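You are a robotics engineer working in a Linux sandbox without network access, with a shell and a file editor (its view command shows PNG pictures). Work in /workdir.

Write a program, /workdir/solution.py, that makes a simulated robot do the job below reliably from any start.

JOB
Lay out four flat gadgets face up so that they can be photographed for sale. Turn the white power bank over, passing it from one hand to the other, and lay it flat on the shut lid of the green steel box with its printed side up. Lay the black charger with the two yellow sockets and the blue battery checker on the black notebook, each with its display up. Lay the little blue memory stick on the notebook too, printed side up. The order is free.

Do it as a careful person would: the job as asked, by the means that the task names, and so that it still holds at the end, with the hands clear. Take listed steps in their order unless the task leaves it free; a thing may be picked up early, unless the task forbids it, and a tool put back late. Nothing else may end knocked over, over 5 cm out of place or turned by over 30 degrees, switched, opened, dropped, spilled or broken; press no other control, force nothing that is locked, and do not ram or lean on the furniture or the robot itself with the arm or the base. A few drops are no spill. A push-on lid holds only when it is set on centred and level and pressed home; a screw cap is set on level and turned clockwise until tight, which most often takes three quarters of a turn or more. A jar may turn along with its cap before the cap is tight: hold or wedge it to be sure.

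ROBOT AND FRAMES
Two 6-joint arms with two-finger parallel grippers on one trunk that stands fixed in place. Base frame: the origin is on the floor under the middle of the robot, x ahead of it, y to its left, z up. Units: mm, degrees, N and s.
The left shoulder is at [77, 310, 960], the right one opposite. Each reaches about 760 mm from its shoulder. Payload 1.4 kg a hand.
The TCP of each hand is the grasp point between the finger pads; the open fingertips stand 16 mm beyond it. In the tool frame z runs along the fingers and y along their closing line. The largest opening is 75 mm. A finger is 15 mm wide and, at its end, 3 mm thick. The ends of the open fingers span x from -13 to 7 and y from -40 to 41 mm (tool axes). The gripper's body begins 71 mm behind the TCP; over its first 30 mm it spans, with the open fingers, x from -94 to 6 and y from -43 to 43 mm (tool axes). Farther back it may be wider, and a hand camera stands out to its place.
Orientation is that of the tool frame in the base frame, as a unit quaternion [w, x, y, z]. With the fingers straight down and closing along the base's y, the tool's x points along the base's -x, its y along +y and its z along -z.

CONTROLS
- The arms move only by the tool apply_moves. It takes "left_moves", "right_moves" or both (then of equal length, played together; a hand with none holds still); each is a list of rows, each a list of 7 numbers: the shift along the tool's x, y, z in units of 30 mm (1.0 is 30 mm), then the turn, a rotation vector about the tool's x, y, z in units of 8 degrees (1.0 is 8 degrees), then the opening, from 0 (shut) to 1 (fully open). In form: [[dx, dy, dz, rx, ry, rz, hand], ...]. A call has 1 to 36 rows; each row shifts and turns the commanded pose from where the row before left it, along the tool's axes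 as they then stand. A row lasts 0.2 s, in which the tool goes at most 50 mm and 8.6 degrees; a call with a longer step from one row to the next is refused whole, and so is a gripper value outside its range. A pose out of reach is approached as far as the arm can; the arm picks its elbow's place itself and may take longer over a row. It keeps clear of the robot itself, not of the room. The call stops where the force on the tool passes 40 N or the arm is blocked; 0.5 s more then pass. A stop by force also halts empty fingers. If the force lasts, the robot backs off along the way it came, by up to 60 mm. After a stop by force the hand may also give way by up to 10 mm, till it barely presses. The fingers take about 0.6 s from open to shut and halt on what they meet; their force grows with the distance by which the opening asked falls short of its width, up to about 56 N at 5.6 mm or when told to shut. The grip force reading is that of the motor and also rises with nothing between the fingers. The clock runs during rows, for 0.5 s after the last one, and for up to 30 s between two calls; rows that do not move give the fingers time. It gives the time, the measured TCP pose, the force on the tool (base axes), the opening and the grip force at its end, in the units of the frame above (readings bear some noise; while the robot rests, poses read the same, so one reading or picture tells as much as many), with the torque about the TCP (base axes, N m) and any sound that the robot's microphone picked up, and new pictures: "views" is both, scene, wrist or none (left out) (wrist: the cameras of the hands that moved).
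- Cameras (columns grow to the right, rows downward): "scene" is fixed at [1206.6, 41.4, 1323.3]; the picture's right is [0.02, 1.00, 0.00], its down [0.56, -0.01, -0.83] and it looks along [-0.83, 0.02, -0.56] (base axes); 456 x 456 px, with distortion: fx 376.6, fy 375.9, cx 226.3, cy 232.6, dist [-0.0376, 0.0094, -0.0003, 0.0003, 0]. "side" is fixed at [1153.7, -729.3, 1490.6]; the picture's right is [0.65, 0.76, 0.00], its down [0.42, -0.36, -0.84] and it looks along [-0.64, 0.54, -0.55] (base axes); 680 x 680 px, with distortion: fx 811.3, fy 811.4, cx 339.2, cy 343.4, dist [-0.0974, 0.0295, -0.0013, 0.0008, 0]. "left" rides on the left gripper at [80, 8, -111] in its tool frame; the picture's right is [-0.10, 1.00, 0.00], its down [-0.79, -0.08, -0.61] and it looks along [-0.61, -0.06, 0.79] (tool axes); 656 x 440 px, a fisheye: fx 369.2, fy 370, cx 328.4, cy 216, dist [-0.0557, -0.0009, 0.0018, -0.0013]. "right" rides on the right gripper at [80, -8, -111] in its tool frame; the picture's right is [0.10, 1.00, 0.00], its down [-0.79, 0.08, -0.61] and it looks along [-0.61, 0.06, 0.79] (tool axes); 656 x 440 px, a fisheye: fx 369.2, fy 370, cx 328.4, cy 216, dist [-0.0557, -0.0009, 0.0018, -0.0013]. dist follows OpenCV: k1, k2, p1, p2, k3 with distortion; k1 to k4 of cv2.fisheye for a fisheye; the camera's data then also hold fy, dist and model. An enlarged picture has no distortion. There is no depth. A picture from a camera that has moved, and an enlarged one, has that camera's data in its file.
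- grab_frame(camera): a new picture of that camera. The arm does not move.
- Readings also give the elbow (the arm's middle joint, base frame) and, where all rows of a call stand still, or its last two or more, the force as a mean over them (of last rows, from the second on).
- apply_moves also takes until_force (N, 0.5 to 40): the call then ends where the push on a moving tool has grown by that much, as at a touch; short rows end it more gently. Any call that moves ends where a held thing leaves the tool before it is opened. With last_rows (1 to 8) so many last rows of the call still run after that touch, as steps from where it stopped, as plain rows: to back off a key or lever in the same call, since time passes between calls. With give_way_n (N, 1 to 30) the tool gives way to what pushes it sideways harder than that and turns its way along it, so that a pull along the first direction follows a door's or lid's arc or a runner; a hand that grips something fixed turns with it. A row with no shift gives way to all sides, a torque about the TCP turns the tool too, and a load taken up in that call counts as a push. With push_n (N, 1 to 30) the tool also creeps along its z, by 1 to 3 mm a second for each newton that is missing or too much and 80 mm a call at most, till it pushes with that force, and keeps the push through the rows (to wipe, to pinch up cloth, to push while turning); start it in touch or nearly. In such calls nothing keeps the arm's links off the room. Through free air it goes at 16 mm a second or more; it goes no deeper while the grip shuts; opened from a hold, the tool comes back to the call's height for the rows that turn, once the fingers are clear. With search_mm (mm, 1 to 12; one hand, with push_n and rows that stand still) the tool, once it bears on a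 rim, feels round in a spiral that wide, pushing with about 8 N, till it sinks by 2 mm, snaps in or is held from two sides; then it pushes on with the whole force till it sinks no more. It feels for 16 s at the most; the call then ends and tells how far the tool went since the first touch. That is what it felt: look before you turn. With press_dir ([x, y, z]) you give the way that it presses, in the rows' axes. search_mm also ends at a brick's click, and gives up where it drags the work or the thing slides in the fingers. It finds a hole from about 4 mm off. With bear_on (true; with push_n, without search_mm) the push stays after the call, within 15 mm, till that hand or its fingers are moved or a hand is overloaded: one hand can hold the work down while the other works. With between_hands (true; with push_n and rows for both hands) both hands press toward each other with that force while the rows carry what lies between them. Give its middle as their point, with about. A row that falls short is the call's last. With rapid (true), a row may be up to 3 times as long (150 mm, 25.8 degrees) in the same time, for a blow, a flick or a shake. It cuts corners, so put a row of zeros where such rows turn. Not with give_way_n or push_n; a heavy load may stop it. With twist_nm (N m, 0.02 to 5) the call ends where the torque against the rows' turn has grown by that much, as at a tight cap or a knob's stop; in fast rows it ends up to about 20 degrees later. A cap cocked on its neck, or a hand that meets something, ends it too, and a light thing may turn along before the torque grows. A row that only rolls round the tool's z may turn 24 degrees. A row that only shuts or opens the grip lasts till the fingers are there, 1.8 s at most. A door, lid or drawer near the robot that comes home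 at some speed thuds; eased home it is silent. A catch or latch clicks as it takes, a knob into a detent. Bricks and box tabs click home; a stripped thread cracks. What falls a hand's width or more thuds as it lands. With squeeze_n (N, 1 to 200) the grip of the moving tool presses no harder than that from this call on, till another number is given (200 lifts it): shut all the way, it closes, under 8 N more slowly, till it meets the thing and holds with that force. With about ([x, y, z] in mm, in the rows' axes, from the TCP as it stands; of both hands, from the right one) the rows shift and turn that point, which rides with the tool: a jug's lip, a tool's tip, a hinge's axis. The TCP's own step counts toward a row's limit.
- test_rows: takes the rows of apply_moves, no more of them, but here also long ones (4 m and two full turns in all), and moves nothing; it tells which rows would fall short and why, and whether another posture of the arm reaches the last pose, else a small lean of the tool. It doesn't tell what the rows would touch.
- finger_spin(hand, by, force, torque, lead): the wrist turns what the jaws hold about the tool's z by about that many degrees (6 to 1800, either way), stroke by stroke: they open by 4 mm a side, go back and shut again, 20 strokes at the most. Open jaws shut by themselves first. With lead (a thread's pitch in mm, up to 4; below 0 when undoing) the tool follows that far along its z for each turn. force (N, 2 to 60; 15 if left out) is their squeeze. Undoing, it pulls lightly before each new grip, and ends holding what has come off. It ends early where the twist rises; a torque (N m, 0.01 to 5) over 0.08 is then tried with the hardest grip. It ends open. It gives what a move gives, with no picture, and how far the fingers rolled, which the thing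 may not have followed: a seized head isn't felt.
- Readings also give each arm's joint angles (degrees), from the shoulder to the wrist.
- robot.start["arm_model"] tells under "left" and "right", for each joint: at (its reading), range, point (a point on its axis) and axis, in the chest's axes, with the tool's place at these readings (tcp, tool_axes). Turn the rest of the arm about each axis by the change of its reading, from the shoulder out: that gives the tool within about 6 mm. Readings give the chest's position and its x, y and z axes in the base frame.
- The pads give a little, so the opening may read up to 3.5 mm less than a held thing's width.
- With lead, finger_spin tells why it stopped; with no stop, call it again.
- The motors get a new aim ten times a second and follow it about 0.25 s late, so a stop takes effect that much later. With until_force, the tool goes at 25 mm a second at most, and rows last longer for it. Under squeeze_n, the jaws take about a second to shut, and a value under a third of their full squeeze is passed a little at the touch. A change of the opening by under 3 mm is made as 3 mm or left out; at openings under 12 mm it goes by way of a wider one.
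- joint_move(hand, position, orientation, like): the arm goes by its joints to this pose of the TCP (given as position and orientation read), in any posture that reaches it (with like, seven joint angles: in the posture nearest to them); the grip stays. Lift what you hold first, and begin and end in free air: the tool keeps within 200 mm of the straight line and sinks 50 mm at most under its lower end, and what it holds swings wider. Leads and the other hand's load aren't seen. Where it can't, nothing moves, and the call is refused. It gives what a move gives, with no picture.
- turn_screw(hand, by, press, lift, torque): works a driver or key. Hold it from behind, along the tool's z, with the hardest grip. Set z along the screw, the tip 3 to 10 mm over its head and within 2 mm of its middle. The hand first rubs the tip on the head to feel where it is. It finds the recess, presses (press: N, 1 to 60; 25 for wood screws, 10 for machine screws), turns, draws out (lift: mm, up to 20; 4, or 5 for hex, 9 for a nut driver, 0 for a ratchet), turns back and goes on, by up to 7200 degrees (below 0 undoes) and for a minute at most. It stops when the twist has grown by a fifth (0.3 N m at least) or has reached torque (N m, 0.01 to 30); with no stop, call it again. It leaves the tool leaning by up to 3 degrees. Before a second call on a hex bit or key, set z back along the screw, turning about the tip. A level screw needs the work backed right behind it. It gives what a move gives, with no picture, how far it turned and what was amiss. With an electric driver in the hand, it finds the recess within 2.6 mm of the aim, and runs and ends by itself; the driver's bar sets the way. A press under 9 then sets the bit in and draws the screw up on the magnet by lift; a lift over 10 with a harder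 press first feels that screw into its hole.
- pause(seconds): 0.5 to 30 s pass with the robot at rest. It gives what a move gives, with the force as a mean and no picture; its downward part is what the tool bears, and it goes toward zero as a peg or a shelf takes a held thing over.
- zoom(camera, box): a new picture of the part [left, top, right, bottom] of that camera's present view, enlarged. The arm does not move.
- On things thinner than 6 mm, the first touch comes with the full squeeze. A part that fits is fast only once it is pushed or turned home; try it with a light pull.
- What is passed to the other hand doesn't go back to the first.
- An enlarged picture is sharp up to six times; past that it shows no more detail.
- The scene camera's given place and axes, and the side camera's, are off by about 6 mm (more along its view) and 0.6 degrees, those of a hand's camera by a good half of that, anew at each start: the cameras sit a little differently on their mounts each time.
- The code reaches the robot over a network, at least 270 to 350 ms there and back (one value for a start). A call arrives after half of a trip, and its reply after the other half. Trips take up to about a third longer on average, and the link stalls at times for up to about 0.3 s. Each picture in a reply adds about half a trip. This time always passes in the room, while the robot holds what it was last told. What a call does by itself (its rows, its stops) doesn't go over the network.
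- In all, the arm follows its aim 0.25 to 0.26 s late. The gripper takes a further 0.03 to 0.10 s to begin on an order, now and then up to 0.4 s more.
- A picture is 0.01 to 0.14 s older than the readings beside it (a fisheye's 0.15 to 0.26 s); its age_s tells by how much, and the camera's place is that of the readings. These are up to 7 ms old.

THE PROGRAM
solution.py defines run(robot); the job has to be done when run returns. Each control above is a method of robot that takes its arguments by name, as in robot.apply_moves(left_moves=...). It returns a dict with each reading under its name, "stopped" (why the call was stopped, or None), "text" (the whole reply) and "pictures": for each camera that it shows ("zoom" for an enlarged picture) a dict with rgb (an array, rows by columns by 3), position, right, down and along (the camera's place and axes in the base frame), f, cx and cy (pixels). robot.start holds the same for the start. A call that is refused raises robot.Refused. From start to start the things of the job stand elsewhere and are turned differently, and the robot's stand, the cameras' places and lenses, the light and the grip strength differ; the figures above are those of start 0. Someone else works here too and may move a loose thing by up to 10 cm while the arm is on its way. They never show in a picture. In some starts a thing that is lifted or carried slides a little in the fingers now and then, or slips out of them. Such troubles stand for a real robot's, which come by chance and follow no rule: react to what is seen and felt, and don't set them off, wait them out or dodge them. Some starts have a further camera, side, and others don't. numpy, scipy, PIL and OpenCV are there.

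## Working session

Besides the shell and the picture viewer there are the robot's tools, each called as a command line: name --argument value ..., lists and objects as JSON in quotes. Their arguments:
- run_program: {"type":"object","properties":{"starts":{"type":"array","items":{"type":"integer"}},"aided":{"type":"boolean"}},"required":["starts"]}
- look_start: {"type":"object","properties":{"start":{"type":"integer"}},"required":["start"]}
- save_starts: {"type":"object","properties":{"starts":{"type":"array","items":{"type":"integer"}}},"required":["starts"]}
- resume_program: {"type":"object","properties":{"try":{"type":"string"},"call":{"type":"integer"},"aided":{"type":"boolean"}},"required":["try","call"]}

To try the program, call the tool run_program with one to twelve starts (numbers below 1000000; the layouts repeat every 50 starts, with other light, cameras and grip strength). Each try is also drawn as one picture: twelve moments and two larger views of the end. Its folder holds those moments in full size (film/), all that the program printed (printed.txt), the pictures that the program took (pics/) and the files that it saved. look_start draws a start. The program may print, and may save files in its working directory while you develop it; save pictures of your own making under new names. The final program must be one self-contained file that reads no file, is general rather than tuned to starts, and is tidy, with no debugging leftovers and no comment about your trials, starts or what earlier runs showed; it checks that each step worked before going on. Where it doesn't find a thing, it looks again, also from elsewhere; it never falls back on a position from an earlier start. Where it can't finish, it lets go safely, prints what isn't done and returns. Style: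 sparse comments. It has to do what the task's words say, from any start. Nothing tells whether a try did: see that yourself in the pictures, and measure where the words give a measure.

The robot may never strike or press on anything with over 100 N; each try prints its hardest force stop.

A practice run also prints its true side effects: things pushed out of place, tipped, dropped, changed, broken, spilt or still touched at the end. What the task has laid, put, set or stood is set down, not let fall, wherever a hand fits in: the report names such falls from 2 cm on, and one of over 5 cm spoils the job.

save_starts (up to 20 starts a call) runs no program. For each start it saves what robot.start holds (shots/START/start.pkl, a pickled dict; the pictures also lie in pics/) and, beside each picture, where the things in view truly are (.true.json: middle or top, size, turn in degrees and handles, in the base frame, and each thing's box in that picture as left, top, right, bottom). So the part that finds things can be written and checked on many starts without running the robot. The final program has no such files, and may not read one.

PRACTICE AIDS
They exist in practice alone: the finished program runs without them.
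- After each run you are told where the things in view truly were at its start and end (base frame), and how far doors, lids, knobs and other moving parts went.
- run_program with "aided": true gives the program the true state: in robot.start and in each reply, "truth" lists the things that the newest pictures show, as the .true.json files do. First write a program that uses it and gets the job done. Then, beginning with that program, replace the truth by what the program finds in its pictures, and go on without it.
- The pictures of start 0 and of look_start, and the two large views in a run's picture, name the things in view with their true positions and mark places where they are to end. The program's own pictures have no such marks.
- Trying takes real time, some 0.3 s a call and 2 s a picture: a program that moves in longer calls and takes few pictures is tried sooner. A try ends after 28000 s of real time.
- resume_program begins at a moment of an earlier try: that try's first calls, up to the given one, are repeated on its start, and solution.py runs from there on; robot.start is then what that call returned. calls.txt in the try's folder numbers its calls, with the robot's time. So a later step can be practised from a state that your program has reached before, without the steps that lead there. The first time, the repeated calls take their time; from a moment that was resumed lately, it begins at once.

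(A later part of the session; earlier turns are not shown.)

```bash
cd /workdir; sed -n '/bank_step/,$p' runs/009_start0/log.txt | cut -c1-200; ls runs/009_start0/pics | grep -v zoom | grep png | tr '\n' ' '
```

```text
  89  125.7 bank_step()
  89  125.7   plan_slide(power bank, (right)) -> (right, <463.8 84.3 752.7 az30.0 t-20.0 r0.0>, [-20. -20.   0.]) 
  89  125.7   slide(power bank, right, <463.8 84.3 752.7 az30.0 t-20.0 r0.0>, [-20. -20.   0.])
  89  125.7     approach(right, power bank, <-4.3 -2.8 24.7 az32.8 t-20.0 r0.0>, 34.00, (3, 3, 3, 1.50, 1.50, 1.50))
  89  125.7       travel(right, <457.3 80.5 811.4 az30.0 t-20.0 r0.0>, 34.00)
  90  133.8         <- None at <456.2 79.5 808.3 az30.1 t-19.5 r-0.1> w34.2 F[-10.  -10.4  -0.8]
  90  133.8       sight(right, power bank)
  91  133.8         look right dlevel [-1.  -0.7  0.  -0.1]
  91  133.8         settle power bank [468.3 86.8 728.0 y-2.8] -> ([468.0 90.4 728.0 y-2.7], 0.93)
  91  133.8         <- 0.00 [468.3 86.8 728.0 y-2.7] hand <456.6 74.8 806.4 az29.9 t-19.1 r-0.7> res [-0.3 -4.1 -1.6 -0.7 -0.  -0.1]
  92  136.7       line(right, <463.8 84.3 759.7 az30.1 t-20.0 r0.0>, 12) -> None at <464.2 83.5 761.0 az30.0 t-19.6 r-0.3> w34.2 F[-6.8 -6.   1.4]
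  92  136.7       trim(right, <463.8 84.3 759.7 az30.1 t-20.0 r0.0>) -> True [ 0.3  0.8  1.2 -0.3 -0.4  0. ]
  92  136.7       sight(right, power bank)
  93  136.7         look right dlevel [ 1.  -0.2 -0.   0. ]
  93  136.7         settle power bank [468.3 86.8 728.0 y-2.7] -> ([469.8 87.9 728.0 y-2.7], 0.88)
  93  136.7         <- 0.00 [468.3 86.8 728.0 y-2.7] hand <462.6 82.3 761.9 az30.1 t-19.5 r-0.4> res [-1.6 -4.1 -0.5 -0.7 -0.  -0. ]
  93  136.7       <- <463.8 84.3 752.7 az30.1 t-20.0 r0.0> 
  93  136.7     touch_down(right, <463.8 84.3 752.7 az30.1 t-20.0 r0.0>, 14)
  94  139.7       line(right, <463.8 84.3 738.7 az30.1 t-20.0 r0.0>, 4, None) -> None at <463.3 83.1 753.0 az30.1 t-19.9 r-0.4> w34.2 F[-7.8 -6.6  6. ]
  94  139.7       <- <463.8 84.3 738.7 az30.1 t-20.0 r0.0> at <463.3 83.1 753.0 az30.1 t-19.9 r-0.4> w34.2 F[-7.8 -6.6  6. ]
  95  142.1     line(right, <443.8 64.3 738.7 az30.1 t-20.0 r0.0>, 6, <463.8 84.3 738.7 az30.1 t-20.0 r0.0>) -> None at <459.3 78.2 754.1 az30.3 t-24.6 r0.9> w34.2 F[2.8 3.5 1.8]
  96  144.1     line(right, <427.8 49.2 738.7 az30.1 t-20.0 r0.0>, 6, <443.8 64.3 738.7 az30.1 t-20.0 r0.0>) -> None at <443.9 64.4 754.3 az30.3 t-24.9 r1.0> w34.2 F[4.8 5.2 1.6]
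  97  146.2     line(right, <443.9 64.4 754.3 az30.1 t-20.0 r0.0>, 6, <427.8 49.2 738.7 az30.1 t-20.0 r0.0>) -> None at <444.0 64.2 754.3 az30.2 t-19.9 r-0.3> w34.2 F[-4.3 -5.6  1.2]
  98  148.2     line(right, <443.9 64.4 789.3 az30.1 t-20.0 r0.0>, 9, <443.9 64.4 754.3 az30.1 t-20.0 r0.0>) -> None at <442.8 62.9 782.8 az30.3 t-19.3 r-0.5> w34.2 F[ 1.6  1.7 -1.8]
  98  148.2 survey()
  98  148.2   park()
  98  148.2     travel(right, <225.0 -300.0 975.0 az-0.0 t-8.0 r0.0>, 75.00)
  99  152.3       <- None at <223.6 -300.7 974.3 az0.3 t-7.7 r-0.2> w74.9 F[ 0.5  1.4 -1.8]
 107  152.3   settle notebook [573.9 -86.9 726.5 y-8.8] -> ([573.8 -86.8 726.5 y-8.7], 0.79)
 107  152.3   settle memory stick [504.6 -127.0 737.5 y-9.6] -> ([504.5 -127.1 737.5 y-8.7], 0.81)
 107  152.3   <- None box[457.6 245.8 756.5 y-0.1] notebook[573.8 -86.8 726.5 y-8.7] bank[455.1 73.3 728.0 y-5.4] checker[515.5 -65.5 742.0 y-99.3] charger[594.8 -99.2 749.5 y-99.6] stick[504.5 -127.1
 107  152.3 bank_step()
 107  152.3   pick(right, power bank, <-28.3 0.0 9.6 az-0.0 t-34.0 r0.0>)
 107  152.3     approach(right, power bank, <-28.3 0.0 9.6 az-0.0 t-34.0 r0.0>, 75, (3, 1.00, 3, 1.20, 1.20, 1.20))
 107  152.3       travel(right, <414.6 77.1 793.8 az-5.4 t-34.0 r0.0>, 75)
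 108  160.2         <- None at <414.8 74.9 792.1 az-5.3 t-33.7 r0.1> w74.9 F[ -7.  -10.2   0.7]
 108  160.2       sight(right, power bank)
 109  160.2         look right dlevel [-0.8 -0.   0.1 -0. ]
 109  160.2         settle power bank [455.1 73.3 728.0 y-5.4] -> ([453.2 71.7 728.0 y-5.5], 0.84)
 109  160.2         <- 0.00 [455.1 73.3 728.0 y-5.5] hand <416.6 76.4 791.0 az-5.4 t-33.6 r0.0> res [ 0.1 -1.4 -1.3 -0.5  0.1 -0. ]
 110  163.3       line(right, <426.9 76.0 759.0 az-5.5 t-34.0 r0.0>, 12) -> None at <426.3 76.5 761.2 az-5.3 t-34.1 r0.2> w74.9 F[-2.2 -2.2  1.2]
 110  163.3       trim(right, <426.9 76.0 759.0 az-5.5 t-34.0 r0.0>) -> True [ 0.7 -0.4  2.2  0.3  0.1  0.1]
 110  163.3       sight(right, power bank)
 111  163.3         look right dlevel [ 0.  -0.   0.   0.3]
 111  163.3         settle power bank [455.1 73.3 728.0 y-5.5] -> ([457.0 72.0 728.0 y-5.5], 0.79)
 111  163.3         <- 0.00 [455.1 73.3 728.0 y-5.5] hand <424.4 78.3 761.3 az-5.0 t-34.1 r0.2> res [-1.7  0.5 -1.1 -0.4  0.1  0.2]
 112  165.9       line(right, <426.9 76.0 759.0 az-5.5 t-34.0 r0.0>, 12) -> None at <426.3 75.0 758.5 az-5.4 t-33.8 r-0.3> w74.9 F[-3.4 -4.4  0.7]
 113  167.3         line(right, <426.9 76.0 759.0 az-5.5 t-34.0 r0.0>) -> None at <428.9 76.5 759.6 az-5.7 t-34.3 r0.1> w74.9 F[-0.6  0.1  0.9]
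 113  167.3       trim(right, <426.9 76.0 759.0 az-5.5 t-34.0 r0.0>) -> True [ 1.9 -0.7 -0.6  0.   0.3 -0.2]
 113  167.3       sight(right, power bank)
 114  167.3         look right dlevel [-0.1 -0.   0.   0. ]
 114  167.3         settle power bank [455.1 73.3 728.0 y-5.5] -> ([455.1 73.4 728.0 y-5.5], 0.85)
 114  167.3         <- 0.00 [455.1 73.3 728.0 y-5.5] hand <428.8 76.4 759.5 az-5.6 t-34.3 r0.1> res [-1.7  0.3 -1.1 -0.4  0.1  0.3]
 114  167.3       <- <426.9 76.0 737.6 az-5.5 t-34.0 r0.0> 
 115  170.1     line(right, <426.9 76.0 737.6 az-5.5 t-34.0 r0.0>, 5) -> None at <427.2 76.5 739.7 az-5.6 t-34.4 r0.3> w74.9 F[-2.3 -2.1  2.3]
 116  171.5     line(right, <426.9 76.0 735.4 az-5.5 t-34.0 r0.0>, 4, <426.9 76.0 737.6 az-5.5 t-34.0 r0.0>) -> None at <426.8 75.8 737.3 az-5.5 t-34.3 r0.1> w74.9 F[-2.1 -2.5  3.2]
 117  173.1     set_width(right, 0) -> None at <427.3 74.7 737.4 az-5.7 t-34.3 r0.0> w67.2 F[-1.8 -1.2  2.8]
 118  175.2     line(right, <427.3 74.7 759.4 az-5.7 t-34.3 r0.0>, 6) -> None at <420.9 67.8 743.0 az-5.8 t-32.8 r-1.8> w67.2 F[ 0.3  0.  -4. ]
 119  176.7       line(right, <427.3 74.7 759.4 az-5.7 t-34.3 r0.0>) -> None at <424.5 71.1 752.6 az-5.7 t-33.5 r-0.8> w67.2 F[ 3.6  6.6 -6.3]
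 119  176.7     trim(right, <427.3 74.7 759.4 az-5.7 t-34.3 r0.0>) -> False [-5.8  3.9 -4.2 -0.7 -0.7  0.5]
 119  176.7   pass_over(power bank)
 119  176.7     plan_pass(power bank, <-27.8 0.0 9.4 az-0.0 t-34.0 r0.0>, ([ 13.3  -0.  -10.1] [ 39.    0.  175.7])) -> ([440. -60. 850.] [ 93.   34.2 -15.1]) 
 119  176.7     travel(right, ([418.3 -75.4 862.5] [ -55.2 -119.5 -112. ]))
 120  182.1       <- None at ([419.4 -75.8 858.9] [ -57.3 -120.  -110.7]) w67.2 F[-3.1 -0.5  3.4]
 120  182.1     trim(right, ([418.3 -75.4 862.5] [ -55.2 -119.5 -112. ]), (5, 5, 5, 2, 2, 2), 2) -> True [ 2.8  2.5 -0.6 -0.7  1.3 -0.8]
 120  182.1     travel(left, ([415.9  25.7 865.2] [ -69.7  127.2 -101.3]), 75.00)
 121  186.3       <- None at ([416.2  27.4 865.2] [ -69.9  127.  -101.2]) w74.9 F[-2.4  2.6  3.6]
 121  186.3     sight_held(left, power bank, ([441.1 -61.  845.7] [ 92.3  34.  -16.9]), 6)
 122  186.3       snap [-3.8 -5.4  4.2] [ 0.7 -2.5 -1.6] 0.88
 122  186.3       <- ([440.2 -57.8 852.9] [ 94.   34.5 -13.9]) 
 123  189.0     line(left, ([441.1  -0.2 855.9] [-68.9 126.2 -98.2]), 12) -> None at ([441.2   1.  857.2] [-68.5 126.1 -98.7]) w74.9 F[-3.5  2.   3.1]
 123  189.0     trim(left, ([441.1  -0.2 855.9] [-68.9 126.2 -98.2])) -> True [ 0.3  1.1  1.4 -0.3 -0.3 -0.1]
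 123  189.0     sight_held(left, power bank, ([440.2 -57.8 852.9] [ 94.   34.5 -13.9]), 3)
 124  189.0       snap [ 2.  -0.4 -2.3] [ 0.9 -0.4 -0.1] 0.94
 124  189.0       <- ([442.5 -59.6 851.8] [ 94.9  34.7 -13.8]) 
 125  191.8     line(left, ([447.5 -23.3 851.7] [-68.7 126.9 -97. ]), 8) -> None at ([447.3 -23.3 852.5] [-68.7 126.8 -97.5]) w74.9 F[-3.4  2.5  0.6]
 125  191.8     trim(left, ([447.5 -23.3 851.7] [-68.7 126.9 -97. ])) -> True [-0.4  0.6  0.4 -0.2 -0.3  0.2]
 125  191.8     sight_held(left, power bank, ([442.5 -59.6 851.8] [ 94.9  34.7 -13.8]), 2)
 126  191.8       snap [-1.  -0.3 -0.1] [0.2 0.4 0. ] 0.78
 126  191.8       <- ([441.8 -59.9 852.5] [ 95.   34.5 -14.2]) 
 127  195.0     line(left, ([451.3 -46.9 847.9] [-68.4 127.3 -97.2]), 5) -> None at ([450.6 -46.6 849.3] [-68.1 127.  -97.4]) w74.9 F[-2.3  1.4  0.9]
 128  196.6     set_width(left, 0) -> None at ([451.1 -47.1 849.3] [-68.2 127.1 -97.4]) w67.5 F[-2.2  1.7  0.9]
 129  198.0     set_width(right, 75.00) -> None at ([421.1 -76.4 859.1] [ -57.2 -119.9 -111. ]) w74.9 F[-1.9 -0.6 -0.5]
 130  200.8     line(right, ([ 413.6 -147.3  859.5] [ -57.2 -119.9 -111. ]), 9) -> None at ([ 414.2 -146.7  857.9] [ -57.3 -120.1 -110.7]) w74.9 F[ 2.   0.6 -2.6]
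 130  200.8     travel(right, <225.0 -300.0 975.0 az-0.0 t-8.0 r0.0>)
 131  205.2       <- None at <224.9 -299.1 972.4 az-0.1 t-7.4 r-0.1> w74.9 F[-3.2 -1.1 -2.4]
 131  205.2   lay(left, [457.6 250.8 802.0 y-0.1], box)
 131  205.2     travel(left, <470.1 250.8 840.2 az-0.1 t-25.0 r-0.0>)
 132  210.1       <- None at <464.9 251.0 834.2 az-0.2 t-23.7 r0.2> w67.2 F[-3.   0.6 -0.5]
 132  210.1     recheck(left, box)
 133  210.1       settle box [457.6 245.8 756.5 y-0.1] -> ([458.6 245.5 756.5 y-0.5], 0.89)
 133  210.1       <- [0.0 0.0 0.0 y-0.0] 
 134  210.1     look left dlevel [ 2.9 -0.5  0.8  1.6]
 135  213.1     line(left, <470.1 250.8 821.2 az-0.1 t-25.0 r-0.0>, 8) -> None at <466.5 250.7 818.7 az0.1 t-24.0 r0.1> w67.2 F[ 4.6 -0.6 -1. ]
 136  214.5       line(left, <470.1 250.8 821.2 az-0.1 t-25.0 r-0.0>) -> None at <467.5 251.3 818.5 az-0.0 t-24.5 r0.2> w67.2 F[ 0.5  0.8 -2. ]
 137  215.9       line(left, <470.1 250.8 821.2 az-0.1 t-25.0 r-0.0>) -> None at <468.3 250.9 819.4 az-0.3 t-24.5 r0.1> w67.2 F[-1.   1.1 -2.8]
 138  217.3       line(left, <470.1 250.8 821.2 az-0.1 t-25.0 r-0.0>) -> None at <469.1 250.7 819.9 az-0.3 t-24.8 r-0.0> w67.2 F[ 1.5 -0.6 -3.2]
 138  217.3     trim(left, <470.1 250.8 821.2 az-0.1 t-25.0 r-0.0>) -> True [-1.5  0.  -0.8 -0.1 -0.2 -0.1]
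 138  217.3     touch_down(left, <470.1 250.8 812.2 az-0.1 t-25.0 r-0.0>, 4)
 139  219.1       line(left, <470.1 250.8 808.2 az-0.1 t-25.0 r-0.0>, 4, None) -> None at <474.2 250.2 816.0 az-0.2 t-26.3 r-0.1> w67.2 F[-2.6  0.4  4.5]
 139  219.1       <- <470.1 250.8 808.2 az-0.1 t-25.0 r-0.0> at <474.2 250.2 816.0 az-0.2 t-26.3 r-0.1> w67.2 F[-2.6  0.4  4.5]
 139  219.1     let_go(left, <470.1 250.8 808.2 az-0.1 t-25.0 r-0.0>)
 140  221.1       set_width(left, 75) -> None at <474.2 250.4 816.6 az-0.2 t-26.3 r-0.1> w74.9 F[ 0.5 -0.9  0.8]
 141  223.8       line(left, <470.1 250.8 853.2 az-0.1 t-25.0 r-0.0>, 9, <470.1 250.8 808.2 az-0.1 t-25.0 r-0.0>) -> None at <469.2 251.0 851.6 az-0.1 t-24.7 r0.1> w74.9 F[-0.3 -0.2 -2.1]
 141  223.8 survey()
 141  223.8   park()
 141  223.8     travel(left, <225.0 300.0 975.0 az-0.0 t-8.0 r0.0>, 75.00)
 142  226.6       <- None at <224.2 298.9 976.1 az0.2 t-8.3 r-0.0> w74.9 F[ 1.7 -1.8 -2.3]
 150  226.6   settle notebook [573.8 -86.8 726.5 y-8.7] -> ([573.8 -86.9 726.5 y-8.8], 0.78)
 150  226.6   settle power bank [457.6 250.8 802.0 y-0.1] -> ([447.4 241.5 802.0 y-10.1], -0.30)
 150  226.6   settle memory stick [504.5 -127.1 737.5 y-8.7] -> ([504.5 -127.1 737.5 y-9.2], 0.81)
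 150  226.6   <- None box[457.7 245.8 756.5 y-0.1] notebook[573.8 -86.9 726.5 y-8.8] bank[458.7 242.1 801.0 y-0.3] checker[515.5 -65.5 742.0 y-99.3] charger[594.8 -99.2 749.5 y-99.6] stick[504.5 -127.
 150  226.6 cpu 20
000_left.png 000_right.png 000_scene.png 000_side.png 002_left.png 005_right.png 016_right.png 018_right.png 029_right.png 051_right.png 053_right.png 062_right.png 081_right.png 083_right.png 092_right.png 111_right.png 113_right.png 131_right.png 134_right.png 137_right.png 147_left.png 149_left.png 152_left.png 161_left.png 
```

View /workdir/runs/009_start0/film.png

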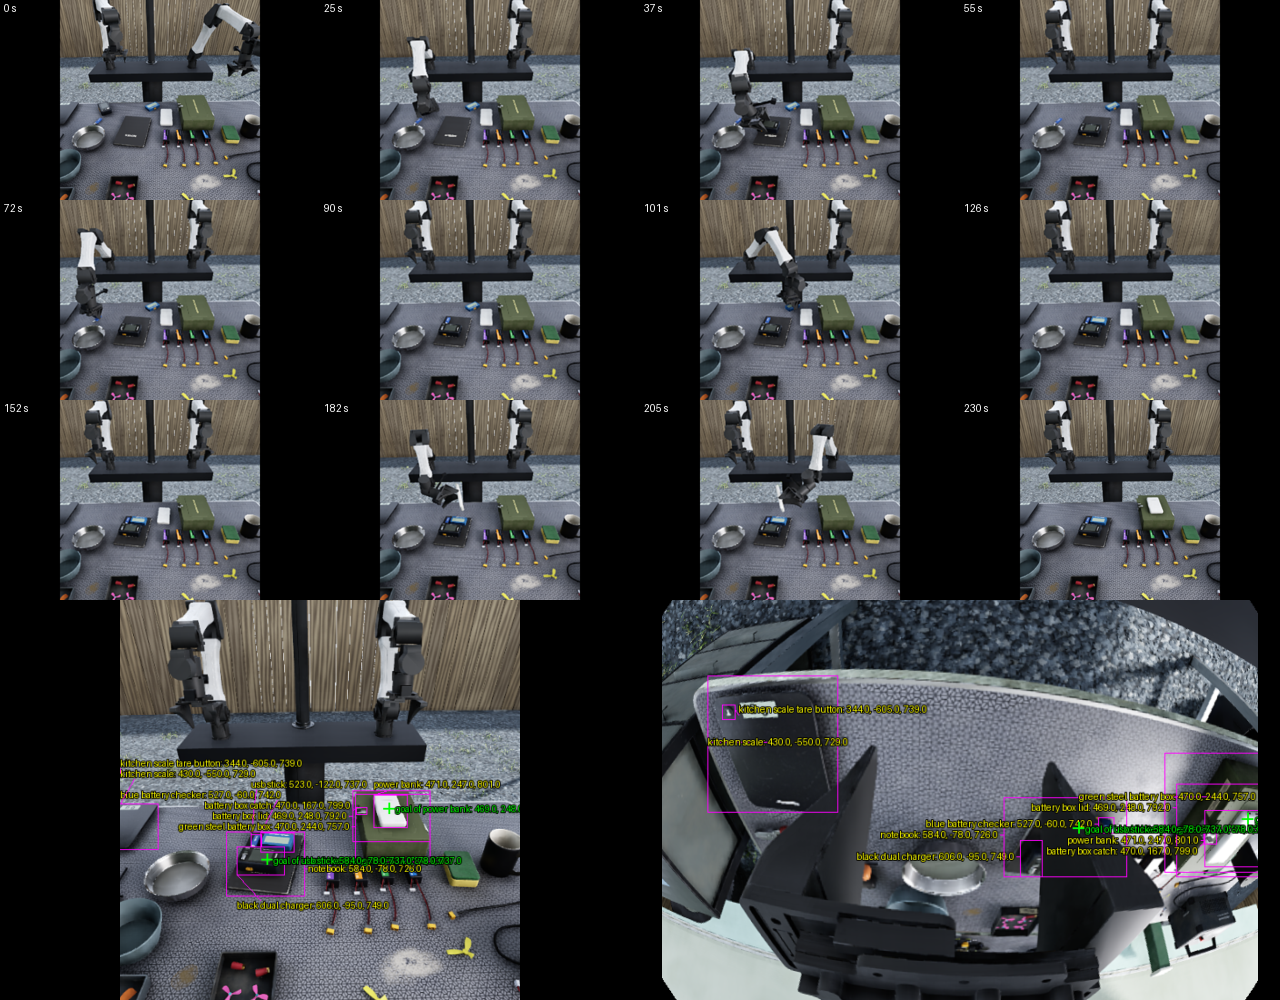

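```bash
cd /workdir; python3 - <<'EOF'
import cv2,numpy as np
d='runs/009_start0/pics/'
ims=[cv2.imread(d+f+'.png') for f in ['137_right','147_left','152_left','161_left']]
cv2.imwrite('v/a.png',np.vstack([np.hstack(ims[:2]),np.hstack(ims[2:])]))
EOF
ls runs/009_start0/pics | tail -20 | tr '\n' ' '; ls runs/009_start0/film
```

```text
160_zoom.json 160_zoom.png 161_left.json 161_left.png 171_zoom.json 171_zoom.png 172_zoom.json 172_zoom.png 173_zoom.json 173_zoom.png 174_zoom.json 174_zoom.png 175_zoom.json 175_zoom.png 176_zoom.json 176_zoom.png 178_zoom.json 178_zoom.png 179_zoom.json 179_zoom.png 00_0s.png
01_25s.png
02_37s.png
03_55s.png
04_72s.png
05_90s.png
06_101s.png
07_126s.png
08_152s.png
09_182s.png
10_205s.png
11_230s.png
```

View /workdir/v/a.png

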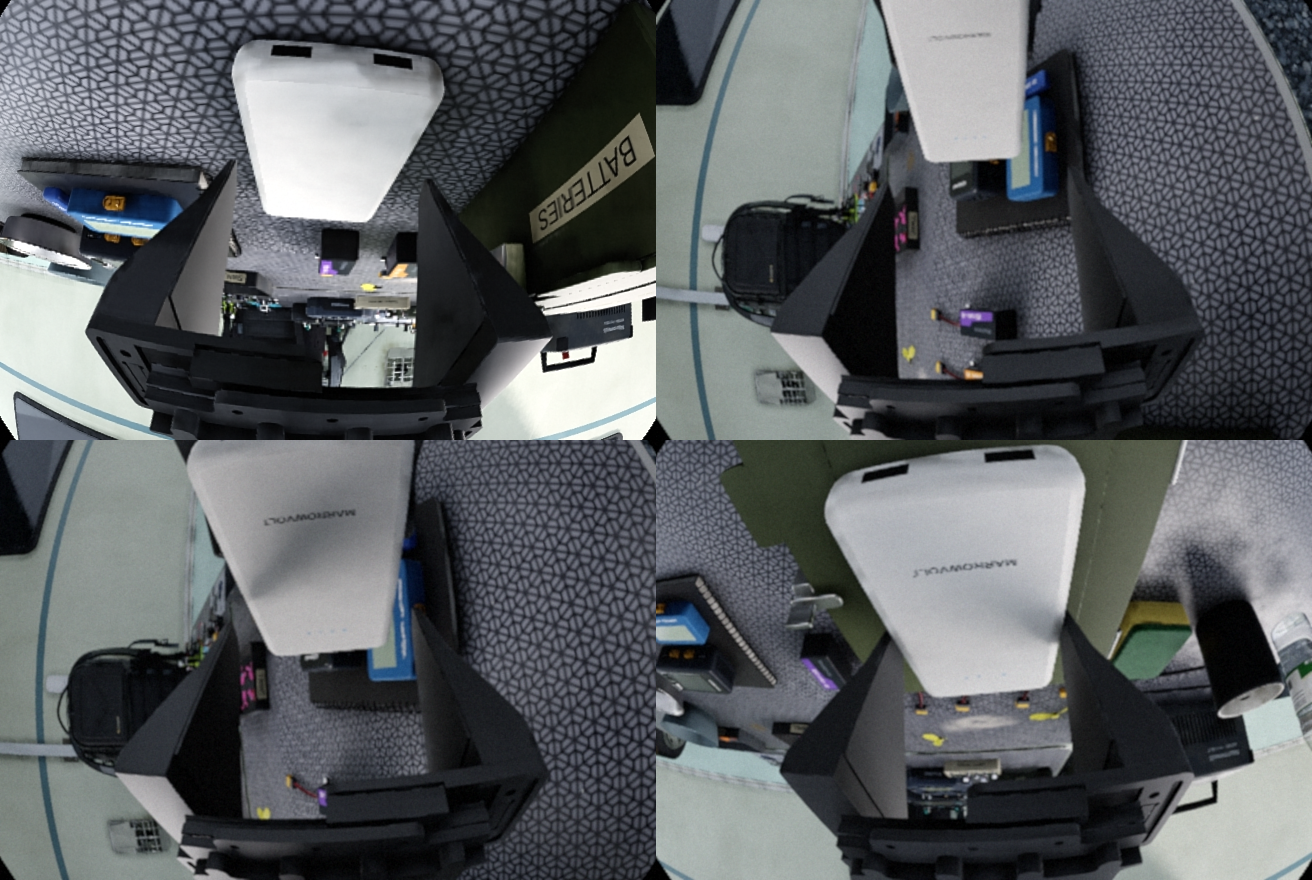

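run_program --starts '[3,5,11,12,15,26]'

```text
start 3: the program ran to its end; ended at 262 s after 157 calls; force stops 0; side effects: none; picture: runs/010_start3/film.png
truly, at the start (base frame, mm): power bank middle [429.0, 142.0, 728.0], turned 87.0 degrees; battery box lid middle [419.0, 298.0, 792.0], turned to -0.0 degrees (shut 0.0, open 105.0); black dual charger middle [353.0, -165.0, 736.0], turned 167.0 degrees; notebook middle [577.0, -16.0, 726.0], turned 93.0 degrees; blue battery checker middle [385.0, -64.0, 729.0], turned -104.0 degrees; usb stick middle [502.0, -332.0, 724.0], turned -87.0 degrees; battery box catch middle [420.0, 217.0, 799.0], turned to 0.0 degrees (shut 0.0, open 90.0); dual charger store key middle [319.0, -142.0, 753.0], slid to -0.0 (shut 0.0, open 2.0); dual charger start key middle [317.0, -151.0, 753.0], slid to -0.0 (shut 0.0, open 2.0); green steel battery box middle [420.0, 294.0, 757.0], turned 0.0 degrees; dual charger current roller middle [313.0, -170.0, 751.0], turned to -0.0 degrees (shut 0.0, open 360.0); dual charger right socket middle [346.0, -133.0, 734.0], slid to -0.0 (shut 0.0, open 0.0); dual charger left socket middle [374.0, -140.0, 734.0], slid to -0.0 (shut 0.0, open 0.0); battery checker socket middle [361.0, -58.0, 729.0], slid to -0.0 (shut 0.0, open 0.0); orange flight battery middle [601.0, 198.0, 733.0], turned 1.0 degrees; purple flight battery middle [601.0, 132.0, 733.0], turned -4.0 degrees
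truly, at the end (base frame, mm): power bank middle [430.0, 294.0, 801.0], turned -89.0 degrees; battery box lid middle [419.0, 298.0, 792.0], turned to -0.0 degrees (shut 0.0, open 105.0); black dual charger middle [585.0, 1.0, 749.0], turned -179.0 degrees; notebook middle [577.0, -16.0, 726.0], turned 93.0 degrees; blue battery checker middle [502.0, -8.0, 742.0], turned -89.0 degrees; usb stick middle [525.0, -65.0, 737.0], turned 3.0 degrees; battery box catch middle [420.0, 217.0, 799.0], turned to 0.0 degrees (shut 0.0, open 90.0); green steel battery box middle [420.0, 294.0, 757.0], turned 0.0 degrees; kitchen scale middle [380.0, -500.0, 729.0], turned -90.0 degrees; kitchen scale tare button middle [294.0, -555.0, 739.0], slid to -0.0 (shut 0.0, open 2.0); green flight battery middle [601.0, 262.0, 733.0], turned -2.0 degrees; blue flight battery middle [601.0, 328.0, 733.0], turned 3.0 degrees; orange flight battery middle [601.0, 198.0, 733.0], turned 1.0 degrees; battery checker socket middle [478.0, -8.0, 742.0], slid to -0.0 (shut 0.0, open 0.0)
truly, parts that move: battery box lid turns from 0 (shut) to 105 (open) degrees: -0 at the start, -0 to -0 on the way, -0 at the end; battery box catch turns from 0 (shut) to 90 (open) degrees: 0 at the start, 0 to 0 on the way, 0 at the end; dual charger store key slides from 0 (shut) to 2 (open) mm: -0 at the start, -0 to -0 on the way, -0 at the end; dual charger start key slides from 0 (shut) to 2 (open) mm: -0 at the start, -0 to -0 on the way, -0 at the end; dual charger current roller turns from 0 (shut) to 360 (open) degrees: -0 at the start, -0 to -0 on the way, -0 at the end; dual charger right socket slides from 0 (shut) to 0 (open) mm: -0 at the start, -0 to -0 on the way, -0 at the end; dual charger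 left socket slides from 0 (shut) to 0 (open) mm: -0 at the start, -0 to 0.3 on the way, -0 at the end; battery checker socket slides from 0 (shut) to 0 (open) mm: -0 at the start, -0 to 0.3 on the way, -0 at the end
Setback: the checker isn't where it was
calls 157 t 259

start 5: the program ran to its end; ended at 226 s after 134 calls; force stops 0; side effects: none; picture: runs/010_start5/film.png
truly, at the start (base frame, mm): power bank middle [379.0, 42.0, 728.0], turned 87.0 degrees; battery box lid middle [369.0, 198.0, 792.0], turned to -0.0 degrees (shut 0.0, open 105.0); black dual charger middle [257.0, -255.0, 736.0], turned -48.0 degrees; notebook middle [476.0, -105.0, 726.0], turned -81.0 degrees; blue battery checker middle [291.0, -136.0, 729.0], turned 16.0 degrees; usb stick middle [394.0, -320.0, 724.0], turned 95.0 degrees; dual charger current roller middle [293.0, -274.0, 751.0], turned to -0.0 degrees (shut 0.0, open 360.0); dual charger start key middle [278.0, -287.0, 753.0], slid to -0.0 (shut 0.0, open 2.0); dual charger store key middle [271.0, -293.0, 753.0], slid to -0.0 (shut 0.0, open 2.0); dual charger power inlet middle [292.0, -250.0, 734.0], slid to -0.0 (shut 0.0, open 0.0); battery checker socket middle [298.0, -160.0, 729.0], slid to -0.0 (shut 0.0, open 0.0); mug middle [535.0, 460.0, 767.0], turned 30.0 degrees; green steel battery box middle [370.0, 194.0, 757.0], turned 0.0 degrees; water bottle middle [535.0, 580.0, 826.0], turned -90.0 degrees; sponge middle [535.0, 350.0, 736.0]; battery box catch middle [370.0, 117.0, 799.0], turned to 0.0 degrees (shut 0.0, open 90.0)
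truly, at the end (base frame, mm): power bank middle [373.0, 192.0, 801.0], turned -90.0 degrees; battery box lid middle [369.0, 198.0, 792.0], turned to -0.0 degrees (shut 0.0, open 105.0); black dual charger middle [527.0, -100.0, 749.0], turned -81.0 degrees; notebook middle [476.0, -105.0, 726.0], turned -81.0 degrees; blue battery checker middle [429.0, -85.0, 742.0], turned 9.0 degrees; usb stick middle [436.0, -153.0, 737.0], turned 10.0 degrees; battery box catch middle [370.0, 117.0, 799.0], turned to 0.0 degrees (shut 0.0, open 90.0); green steel battery box middle [370.0, 194.0, 757.0], turned 0.0 degrees; battery checker socket middle [433.0, -110.0, 742.0], slid to -0.0 (shut 0.0, open 0.0); sponge middle [535.0, 350.0, 736.0]; mug middle [535.0, 460.0, 767.0], turned 30.0 degrees; blue flight battery middle [551.0, 228.0, 733.0], turned 3.0 degrees; dual charger store key middle [518.0, -140.0, 766.0], slid to -0.0 (shut 0.0, open 2.0); dual charger right socket middle [500.0, -118.0, 747.0], slid to -0.0 (shut 0.0, open 0.0); dual charger start key middle [528.0, -138.0, 766.0], slid to -0.0 (shut 0.0, open 2.0); kitchen scale middle [330.0, -600.0, 729.0], turned -90.0 degrees
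truly, parts that move: battery box lid turns from 0 (shut) to 105 (open) degrees: -0 at the start, -0 to -0 on the way, -0 at the end; dual charger current roller turns from 0 (shut) to 360 (open) degrees: -0 at the start, -0 to -0 on the way, -0 at the end; dual charger start key slides from 0 (shut) to 2 (open) mm: -0 at the start, -0 to -0 on the way, -0 at the end; dual charger store key slides from 0 (shut) to 2 (open) mm: -0 at the start, -0 to -0 on the way, -0 at the end; dual charger power inlet slides from 0 (shut) to 0 (open) mm: -0 at the start, -0 to -0 on the way, -0 at the end; battery checker socket slides from 0 (shut) to 0 (open) mm: -0 at the start, -0 to 0.3 on the way, -0 at the end; battery box catch turns from 0 (shut) to 90 (open) degrees: 0 at the start, 0 to 0 on the way, 0 at the end; dual charger right socket slides from 0 (shut) to 0 (open) mm: -0 at the start, -0 to -0 on the way, -0 at the end
calls 134 t 223

start 11: the program ran to its end; ended at 455 s after 289 calls; force stops 0; side effects: none; picture: runs/010_start11/film.png
truly, at the start (base frame, mm): power bank middle [431.0, 155.0, 728.0], turned 75.0 degrees; battery box lid middle [419.0, 298.0, 792.0], turned to -0.0 degrees (shut 0.0, open 105.0); black dual charger middle [307.0, -224.0, 736.0], turned -167.0 degrees; notebook middle [601.0, -19.0, 726.0], turned 8.0 degrees; blue battery checker middle [346.0, 92.0, 729.0], turned -119.0 degrees; usb stick middle [428.0, -307.0, 724.0], turned -124.0 degrees; battery box catch middle [420.0, 217.0, 799.0], turned to 0.0 degrees (shut 0.0, open 90.0); battery checker socket middle [325.0, 104.0, 729.0], slid to -0.0 (shut 0.0, open 0.0); dual charger store key middle [267.0, -218.0, 753.0], slid to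 -0.0 (shut 0.0, open 2.0); dual charger start key middle [269.0, -227.0, 753.0], slid to -0.0 (shut 0.0, open 2.0); dual charger right socket middle [287.0, -198.0, 734.0], slid to -0.0 (shut 0.0, open 0.0); dual charger left socket middle [314.0, -192.0, 734.0], slid to -0.0 (shut 0.0, open 0.0); dual charger current roller middle [273.0, -246.0, 751.0], turned to -0.0 degrees (shut 0.0, open 360.0); green steel battery box middle [420.0, 294.0, 757.0], turned 0.0 degrees; dual charger power inlet middle [295.0, -257.0, 734.0], slid to -0.0 (shut 0.0, open 0.0); purple flight battery middle [601.0, 132.0, 733.0], turned -4.0 degrees
truly, at the end (base frame, mm): power bank middle [417.0, 303.0, 801.0], turned -89.0 degrees; battery box lid middle [419.0, 298.0, 792.0], turned to -0.0 degrees (shut 0.0, open 105.0); black dual charger middle [598.0, -82.0, 749.0], turned -171.0 degrees; notebook middle [601.0, -19.0, 726.0], turned 8.0 degrees; blue battery checker middle [581.0, 36.0, 742.0], turned -171.0 degrees; usb stick middle [577.0, -18.0, 737.0], turned -171.0 degrees; battery box catch middle [420.0, 217.0, 799.0], turned to 0.0 degrees (shut 0.0, open 90.0); green steel battery box middle [420.0, 294.0, 757.0], turned 0.0 degrees; kitchen scale middle [380.0, -500.0, 729.0], turned -90.0 degrees; kitchen scale tare button middle [294.0, -555.0, 739.0], slid to -0.0 (shut 0.0, open 2.0); green flight battery middle [601.0, 263.0, 733.0], turned -2.0 degrees; blue flight battery middle [601.0, 329.0, 733.0], turned 3.0 degrees
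truly, parts that move: battery box lid turns from 0 (shut) to 105 (open) degrees: -0 at the start, -0 to -0 on the way, -0 at the end; battery box catch turns from 0 (shut) to 90 (open) degrees: 0 at the start, 0 to 0 on the way, 0 at the end; battery checker socket slides from 0 (shut) to 0 (open) mm: -0 at the start, -0 to 0.3 on the way, -0 at the end; dual charger store key slides from 0 (shut) to 2 (open) mm: -0 at the start, -0 to -0 on the way, -0 at the end; dual charger start key slides from 0 (shut) to 2 (open) mm: -0 at the start, -0 to -0 on the way, -0 at the end; dual charger right socket slides from 0 (shut) to 0 (open) mm: -0 at the start, -0 to -0 on the way, -0 at the end; dual charger left socket slides from 0 (shut) to 0 (open) mm: -0 at the start, -0 to 0.3 on the way, -0 at the end; dual charger current roller turns from 0 (shut) to 360 (open) degrees: -0 at the start, -0 to -0 on the way, -0 at the end
Setback: the memory stick isn't where it was
Setback: the memory stick isn't where it was
Setback: the memory stick isn't where it was
Setback: the memory stick isn't where it was
Setback: the memory stick isn't where it was
Setback: the memory stick isn't where it was
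Setback: the power bank isn't where it was
calls 289 t 452

start 12: the program ran to its end; ended at 254 s after 146 calls; force stops 0; side effects: none; picture: runs/010_start12/film.png
truly, at the start (base frame, mm): power bank middle [389.0, 52.0, 728.0], turned 72.0 degrees; battery box lid middle [369.0, 198.0, 792.0], turned to -0.0 degrees (shut 0.0, open 105.0); black dual charger middle [263.0, -273.0, 736.0], turned 142.0 degrees; notebook middle [514.0, -122.0, 726.0], turned -70.0 degrees; blue battery checker middle [306.0, 5.0, 729.0], turned 159.0 degrees; usb stick middle [386.0, -262.0, 724.0], turned -178.0 degrees; battery box catch middle [370.0, 117.0, 799.0], turned to 0.0 degrees (shut 0.0, open 90.0); dual charger left socket middle [292.0, -258.0, 734.0], slid to -0.0 (shut 0.0, open 0.0); dual charger store key middle [242.0, -238.0, 753.0], slid to -0.0 (shut 0.0, open 2.0); dual charger start key middle [236.0, -245.0, 753.0], slid to -0.0 (shut 0.0, open 2.0); dual charger right socket middle [270.0, -241.0, 734.0], slid to -0.0 (shut 0.0, open 0.0); battery checker socket middle [316.0, 28.0, 729.0], slid to -0.0 (shut 0.0, open 0.0); green steel battery box middle [370.0, 194.0, 757.0], turned 0.0 degrees; dual charger current roller middle [224.0, -261.0, 751.0], turned to -0.0 degrees (shut 0.0, open 360.0); steel parts dish middle [555.0, -335.0, 741.0], turned -90.0 degrees; orange flight battery middle [551.0, 98.0, 733.0], turned 1.0 degrees
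truly, at the end (base frame, mm): power bank middle [367.0, 201.0, 801.0], turned -91.0 degrees; battery box lid middle [369.0, 198.0, 792.0], turned to -0.0 degrees (shut 0.0, open 105.0); black dual charger middle [463.0, -148.0, 749.0], turned -69.0 degrees; notebook middle [514.0, -122.0, 726.0], turned -70.0 degrees; blue battery checker middle [544.0, -83.0, 742.0], turned 19.0 degrees; usb stick middle [550.0, -152.0, 737.0], turned -160.0 degrees; battery box catch middle [370.0, 117.0, 799.0], turned to 0.0 degrees (shut 0.0, open 90.0); green steel battery box middle [370.0, 194.0, 757.0], turned 0.0 degrees; dual charger store key middle [463.0, -189.0, 766.0], slid to -0.0 (shut 0.0, open 2.0); dual charger right socket middle [440.0, -171.0, 747.0], slid to -0.0 (shut 0.0, open 0.0); dual charger start key middle [472.0, -185.0, 766.0], slid to -0.0 (shut 0.0, open 2.0); dual charger left socket middle [431.0, -145.0, 747.0], slid to -0.0 (shut 0.0, open 0.0); dual charger current roller middle [490.0, -178.0, 764.0], turned to -0.0 degrees (shut 0.0, open 360.0); dual charger power inlet middle [498.0, -156.0, 747.0], slid to -0.0 (shut 0.0, open 0.0); kitchen scale middle [330.0, -600.0, 729.0], turned -90.0 degrees; sponge middle [535.0, 350.0, 736.0]
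truly, parts that move: battery box lid turns from 0 (shut) to 105 (open) degrees: -0 at the start, -0 to -0 on the way, -0 at the end; battery box catch turns from 0 (shut) to 90 (open) degrees: 0 at the start, 0 to 0 on the way, 0 at the end; dual charger left socket slides from 0 (shut) to 0 (open) mm: -0 at the start, -0 to 0.3 on the way, -0 at the end; dual charger store key slides from 0 (shut) to 2 (open) mm: -0 at the start, -0 to -0 on the way, -0 at the end; dual charger start key slides from 0 (shut) to 2 (open) mm: -0 at the start, -0 to -0 on the way, -0 at the end; dual charger right socket slides from 0 (shut) to 0 (open) mm: -0 at the start, -0 to 0.3 on the way, -0 at the end; battery checker socket slides from 0 (shut) to 0 (open) mm: -0 at the start, -0 to -0 on the way, -0 at the end; dual charger current roller turns from 0 (shut) to 360 (open) degrees: -0 at the start, -0 to -0 on the way, -0 at the end
calls 146 t 251

start 15: the program ran to its end; ended at 254 s after 147 calls; force stops 0; side effects: none; picture: runs/010_start15/film.png
truly, at the start (base frame, mm): power bank middle [374.0, 153.0, 737.0], turned 84.0 degrees; battery box lid middle [369.0, 298.0, 792.0], turned to -0.0 degrees (shut 0.0, open 105.0); black dual charger middle [242.0, -207.0, 736.0], turned 87.0 degrees; notebook middle [586.0, -55.0, 726.0], turned 92.0 degrees; blue battery checker middle [292.0, 103.0, 729.0], turned 180.0 degrees; usb stick middle [356.0, -195.0, 724.0], turned 7.0 degrees; battery box catch middle [370.0, 217.0, 799.0], turned to 0.0 degrees (shut 0.0, open 90.0); green steel battery box middle [370.0, 294.0, 757.0], turned 0.0 degrees; battery checker socket middle [292.0, 127.0, 729.0], slid to -0.0 (shut 0.0, open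 0.0); dual charger store key middle [259.0, -170.0, 753.0], slid to -0.0 (shut 0.0, open 2.0); dual charger start key middle [249.0, -169.0, 753.0], slid to -0.0 (shut 0.0, open 2.0); dual charger current roller middle [230.0, -168.0, 751.0], turned to -0.0 degrees (shut 0.0, open 360.0); dual charger power inlet middle [213.0, -186.0, 734.0], slid to -0.0 (shut 0.0, open 0.0); orange flight battery middle [551.0, 198.0, 733.0], turned 1.0 degrees; green flight battery middle [551.0, 262.0, 733.0], turned -2.0 degrees; purple flight battery middle [551.0, 132.0, 733.0], turned -4.0 degrees
truly, at the end (base frame, mm): power bank middle [344.0, 308.0, 801.0], turned -90.0 degrees; battery box lid middle [369.0, 298.0, 792.0], turned to -0.0 degrees (shut 0.0, open 105.0); black dual charger middle [615.0, -69.0, 749.0], turned 2.0 degrees; notebook middle [586.0, -55.0, 726.0], turned 92.0 degrees; blue battery checker middle [524.0, -67.0, 742.0], turned -89.0 degrees; usb stick middle [533.0, -2.0, 737.0], turned 2.0 degrees; battery box catch middle [370.0, 217.0, 799.0], turned to 0.0 degrees (shut 0.0, open 90.0); green steel battery box middle [370.0, 294.0, 757.0], turned 0.0 degrees; kitchen scale middle [330.0, -500.0, 729.0], turned -90.0 degrees; kitchen scale tare button middle [244.0, -555.0, 739.0], slid to -0.0 (shut 0.0, open 2.0); blue flight battery middle [551.0, 328.0, 733.0], turned 3.0 degrees; green flight battery middle [551.0, 262.0, 733.0], turned -2.0 degrees; orange flight battery middle [551.0, 198.0, 733.0], turned 1.0 degrees; steel parts dish middle [555.0, -235.0, 741.0], turned -90.0 degrees; sponge middle [535.0, 450.0, 736.0]; battery checker socket middle [499.0, -67.0, 742.0], slid to -0.0 (shut 0.0, open 0.0)
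truly, parts that move: battery box lid turns from 0 (shut) to 105 (open) degrees: -0 at the start, -0 to -0 on the way, -0 at the end; battery box catch turns from 0 (shut) to 90 (open) degrees: 0 at the start, 0 to 0 on the way, 0 at the end; battery checker socket slides from 0 (shut) to 0 (open) mm: -0 at the start, -0 to 0.3 on the way, -0 at the end; dual charger store key slides from 0 (shut) to 2 (open) mm: -0 at the start, -0 to -0 on the way, -0 at the end; dual charger start key slides from 0 (shut) to 2 (open) mm: -0 at the start, -0 to -0 on the way, -0 at the end; dual charger current roller turns from 0 (shut) to 360 (open) degrees: -0 at the start, -0 to -0 on the way, -0 at the end; dual charger power inlet slides from 0 (shut) to 0 (open) mm: -0 at the start, -0 to -0 on the way, -0 at the end; kitchen scale tare button slides from 0 (shut) to 2 (open) mm: -0 at the start, -0 to -0 on the way, -0 at the end
calls 147 t 251

start 26: the program ran to its end; ended at 397 s after 241 calls; force stops 0; side effects: none; picture: runs/010_start26/film.png
truly, at the start (base frame, mm): power bank middle [479.0, 142.0, 728.0], turned 87.0 degrees; battery box lid middle [469.0, 298.0, 792.0], turned to -0.0 degrees (shut 0.0, open 105.0); black dual charger middle [482.0, -116.0, 736.0], turned -19.0 degrees; notebook middle [682.0, -25.0, 726.0], turned -95.0 degrees; blue battery checker middle [424.0, 63.0, 729.0], turned -7.0 degrees; usb stick middle [538.0, -259.0, 724.0], turned -45.0 degrees; battery box catch middle [470.0, 217.0, 799.0], turned to 0.0 degrees (shut 0.0, open 90.0); battery checker socket middle [421.0, 39.0, 729.0], slid to -0.0 (shut 0.0, open 0.0); green steel battery box middle [470.0, 294.0, 757.0], turned 0.0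 degrees; dual charger store key middle [513.0, -143.0, 753.0], slid to -0.0 (shut 0.0, open 2.0); dual charger current roller middle [522.0, -115.0, 751.0], turned to -0.0 degrees (shut 0.0, open 360.0); dual charger power inlet middle [510.0, -95.0, 734.0], slid to -0.0 (shut 0.0, open 0.0); orange flight battery middle [651.0, 198.0, 733.0], turned 1.0 degrees; purple flight battery middle [651.0, 132.0, 733.0], turned -4.0 degrees; green flight battery middle [651.0, 262.0, 733.0], turned -2.0 degrees; blue flight battery middle [651.0, 328.0, 733.0], turned 3.0 degrees
truly, at the end (base frame, mm): power bank middle [479.0, 142.0, 728.0], turned 87.0 degrees; battery box lid middle [469.0, 298.0, 792.0], turned to -0.0 degrees (shut 0.0, open 105.0); black dual charger middle [481.0, -111.0, 736.0], turned -4.0 degrees; notebook middle [682.0, -25.0, 726.0], turned -95.0 degrees; blue battery checker middle [635.0, 13.0, 742.0], turned -5.0 degrees; usb stick middle [612.0, -71.0, 737.0], turned -5.0 degrees; dual charger start key middle [519.0, -119.0, 754.0], slid to -0.0 (shut 0.0, open 2.0); dual charger store key middle [518.0, -129.0, 754.0], slid to -0.0 (shut 0.0, open 2.0); dual charger current roller middle [520.0, -100.0, 751.0], turned to -0.0 degrees (shut 0.0, open 360.0); dual charger power inlet middle [503.0, -83.0, 734.0], slid to -0.0 (shut 0.0, open 0.0); battery checker socket middle [633.0, -11.0, 742.0], slid to -0.0 (shut 0.0, open 0.0); steel parts dish middle [655.0, -235.0, 741.0], turned -90.0 degrees; purple flight battery middle [651.0, 132.0, 733.0], turned -4.0 degrees; battery box catch middle [470.0, 217.0, 799.0], turned to 0.0 degrees (shut 0.0, open 90.0); hex key middle [650.0, -380.0, 722.0], turned 0.0 degrees; green steel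 battery box middle [470.0, 294.0, 757.0], turned 0.0 degrees
truly, parts that move: battery box lid turns from 0 (shut) to 105 (open) degrees: -0 at the start, -0 to -0 on the way, -0 at the end; battery box catch turns from 0 (shut) to 90 (open) degrees: 0 at the start, 0 to 0 on the way, 0 at the end; battery checker socket slides from 0 (shut) to 0 (open) mm: -0 at the start, -0 to 0.3 on the way, -0 at the end; dual charger store key slides from 0 (shut) to 2 (open) mm: -0 at the start, -0 to -0 on the way, -0 at the end; dual charger current roller turns from 0 (shut) to 360 (open) degrees: -0 at the start, -0 to -0 on the way, -0 at the end; dual charger power inlet slides from 0 (shut) to 0 (open) mm: -0 at the start, -0 to -0 on the way, -0 at the end; kitchen scale tare button slides from 0 (shut) to 2 (open) mm: -0 at the start, -0 to -0 on the way, -0 at the end; dual charger left socket slides from 0 (shut) to 0 (open) mm: -0 at the start, -0 to -0 on the way, -0 at the end
calls 241 t 397
```

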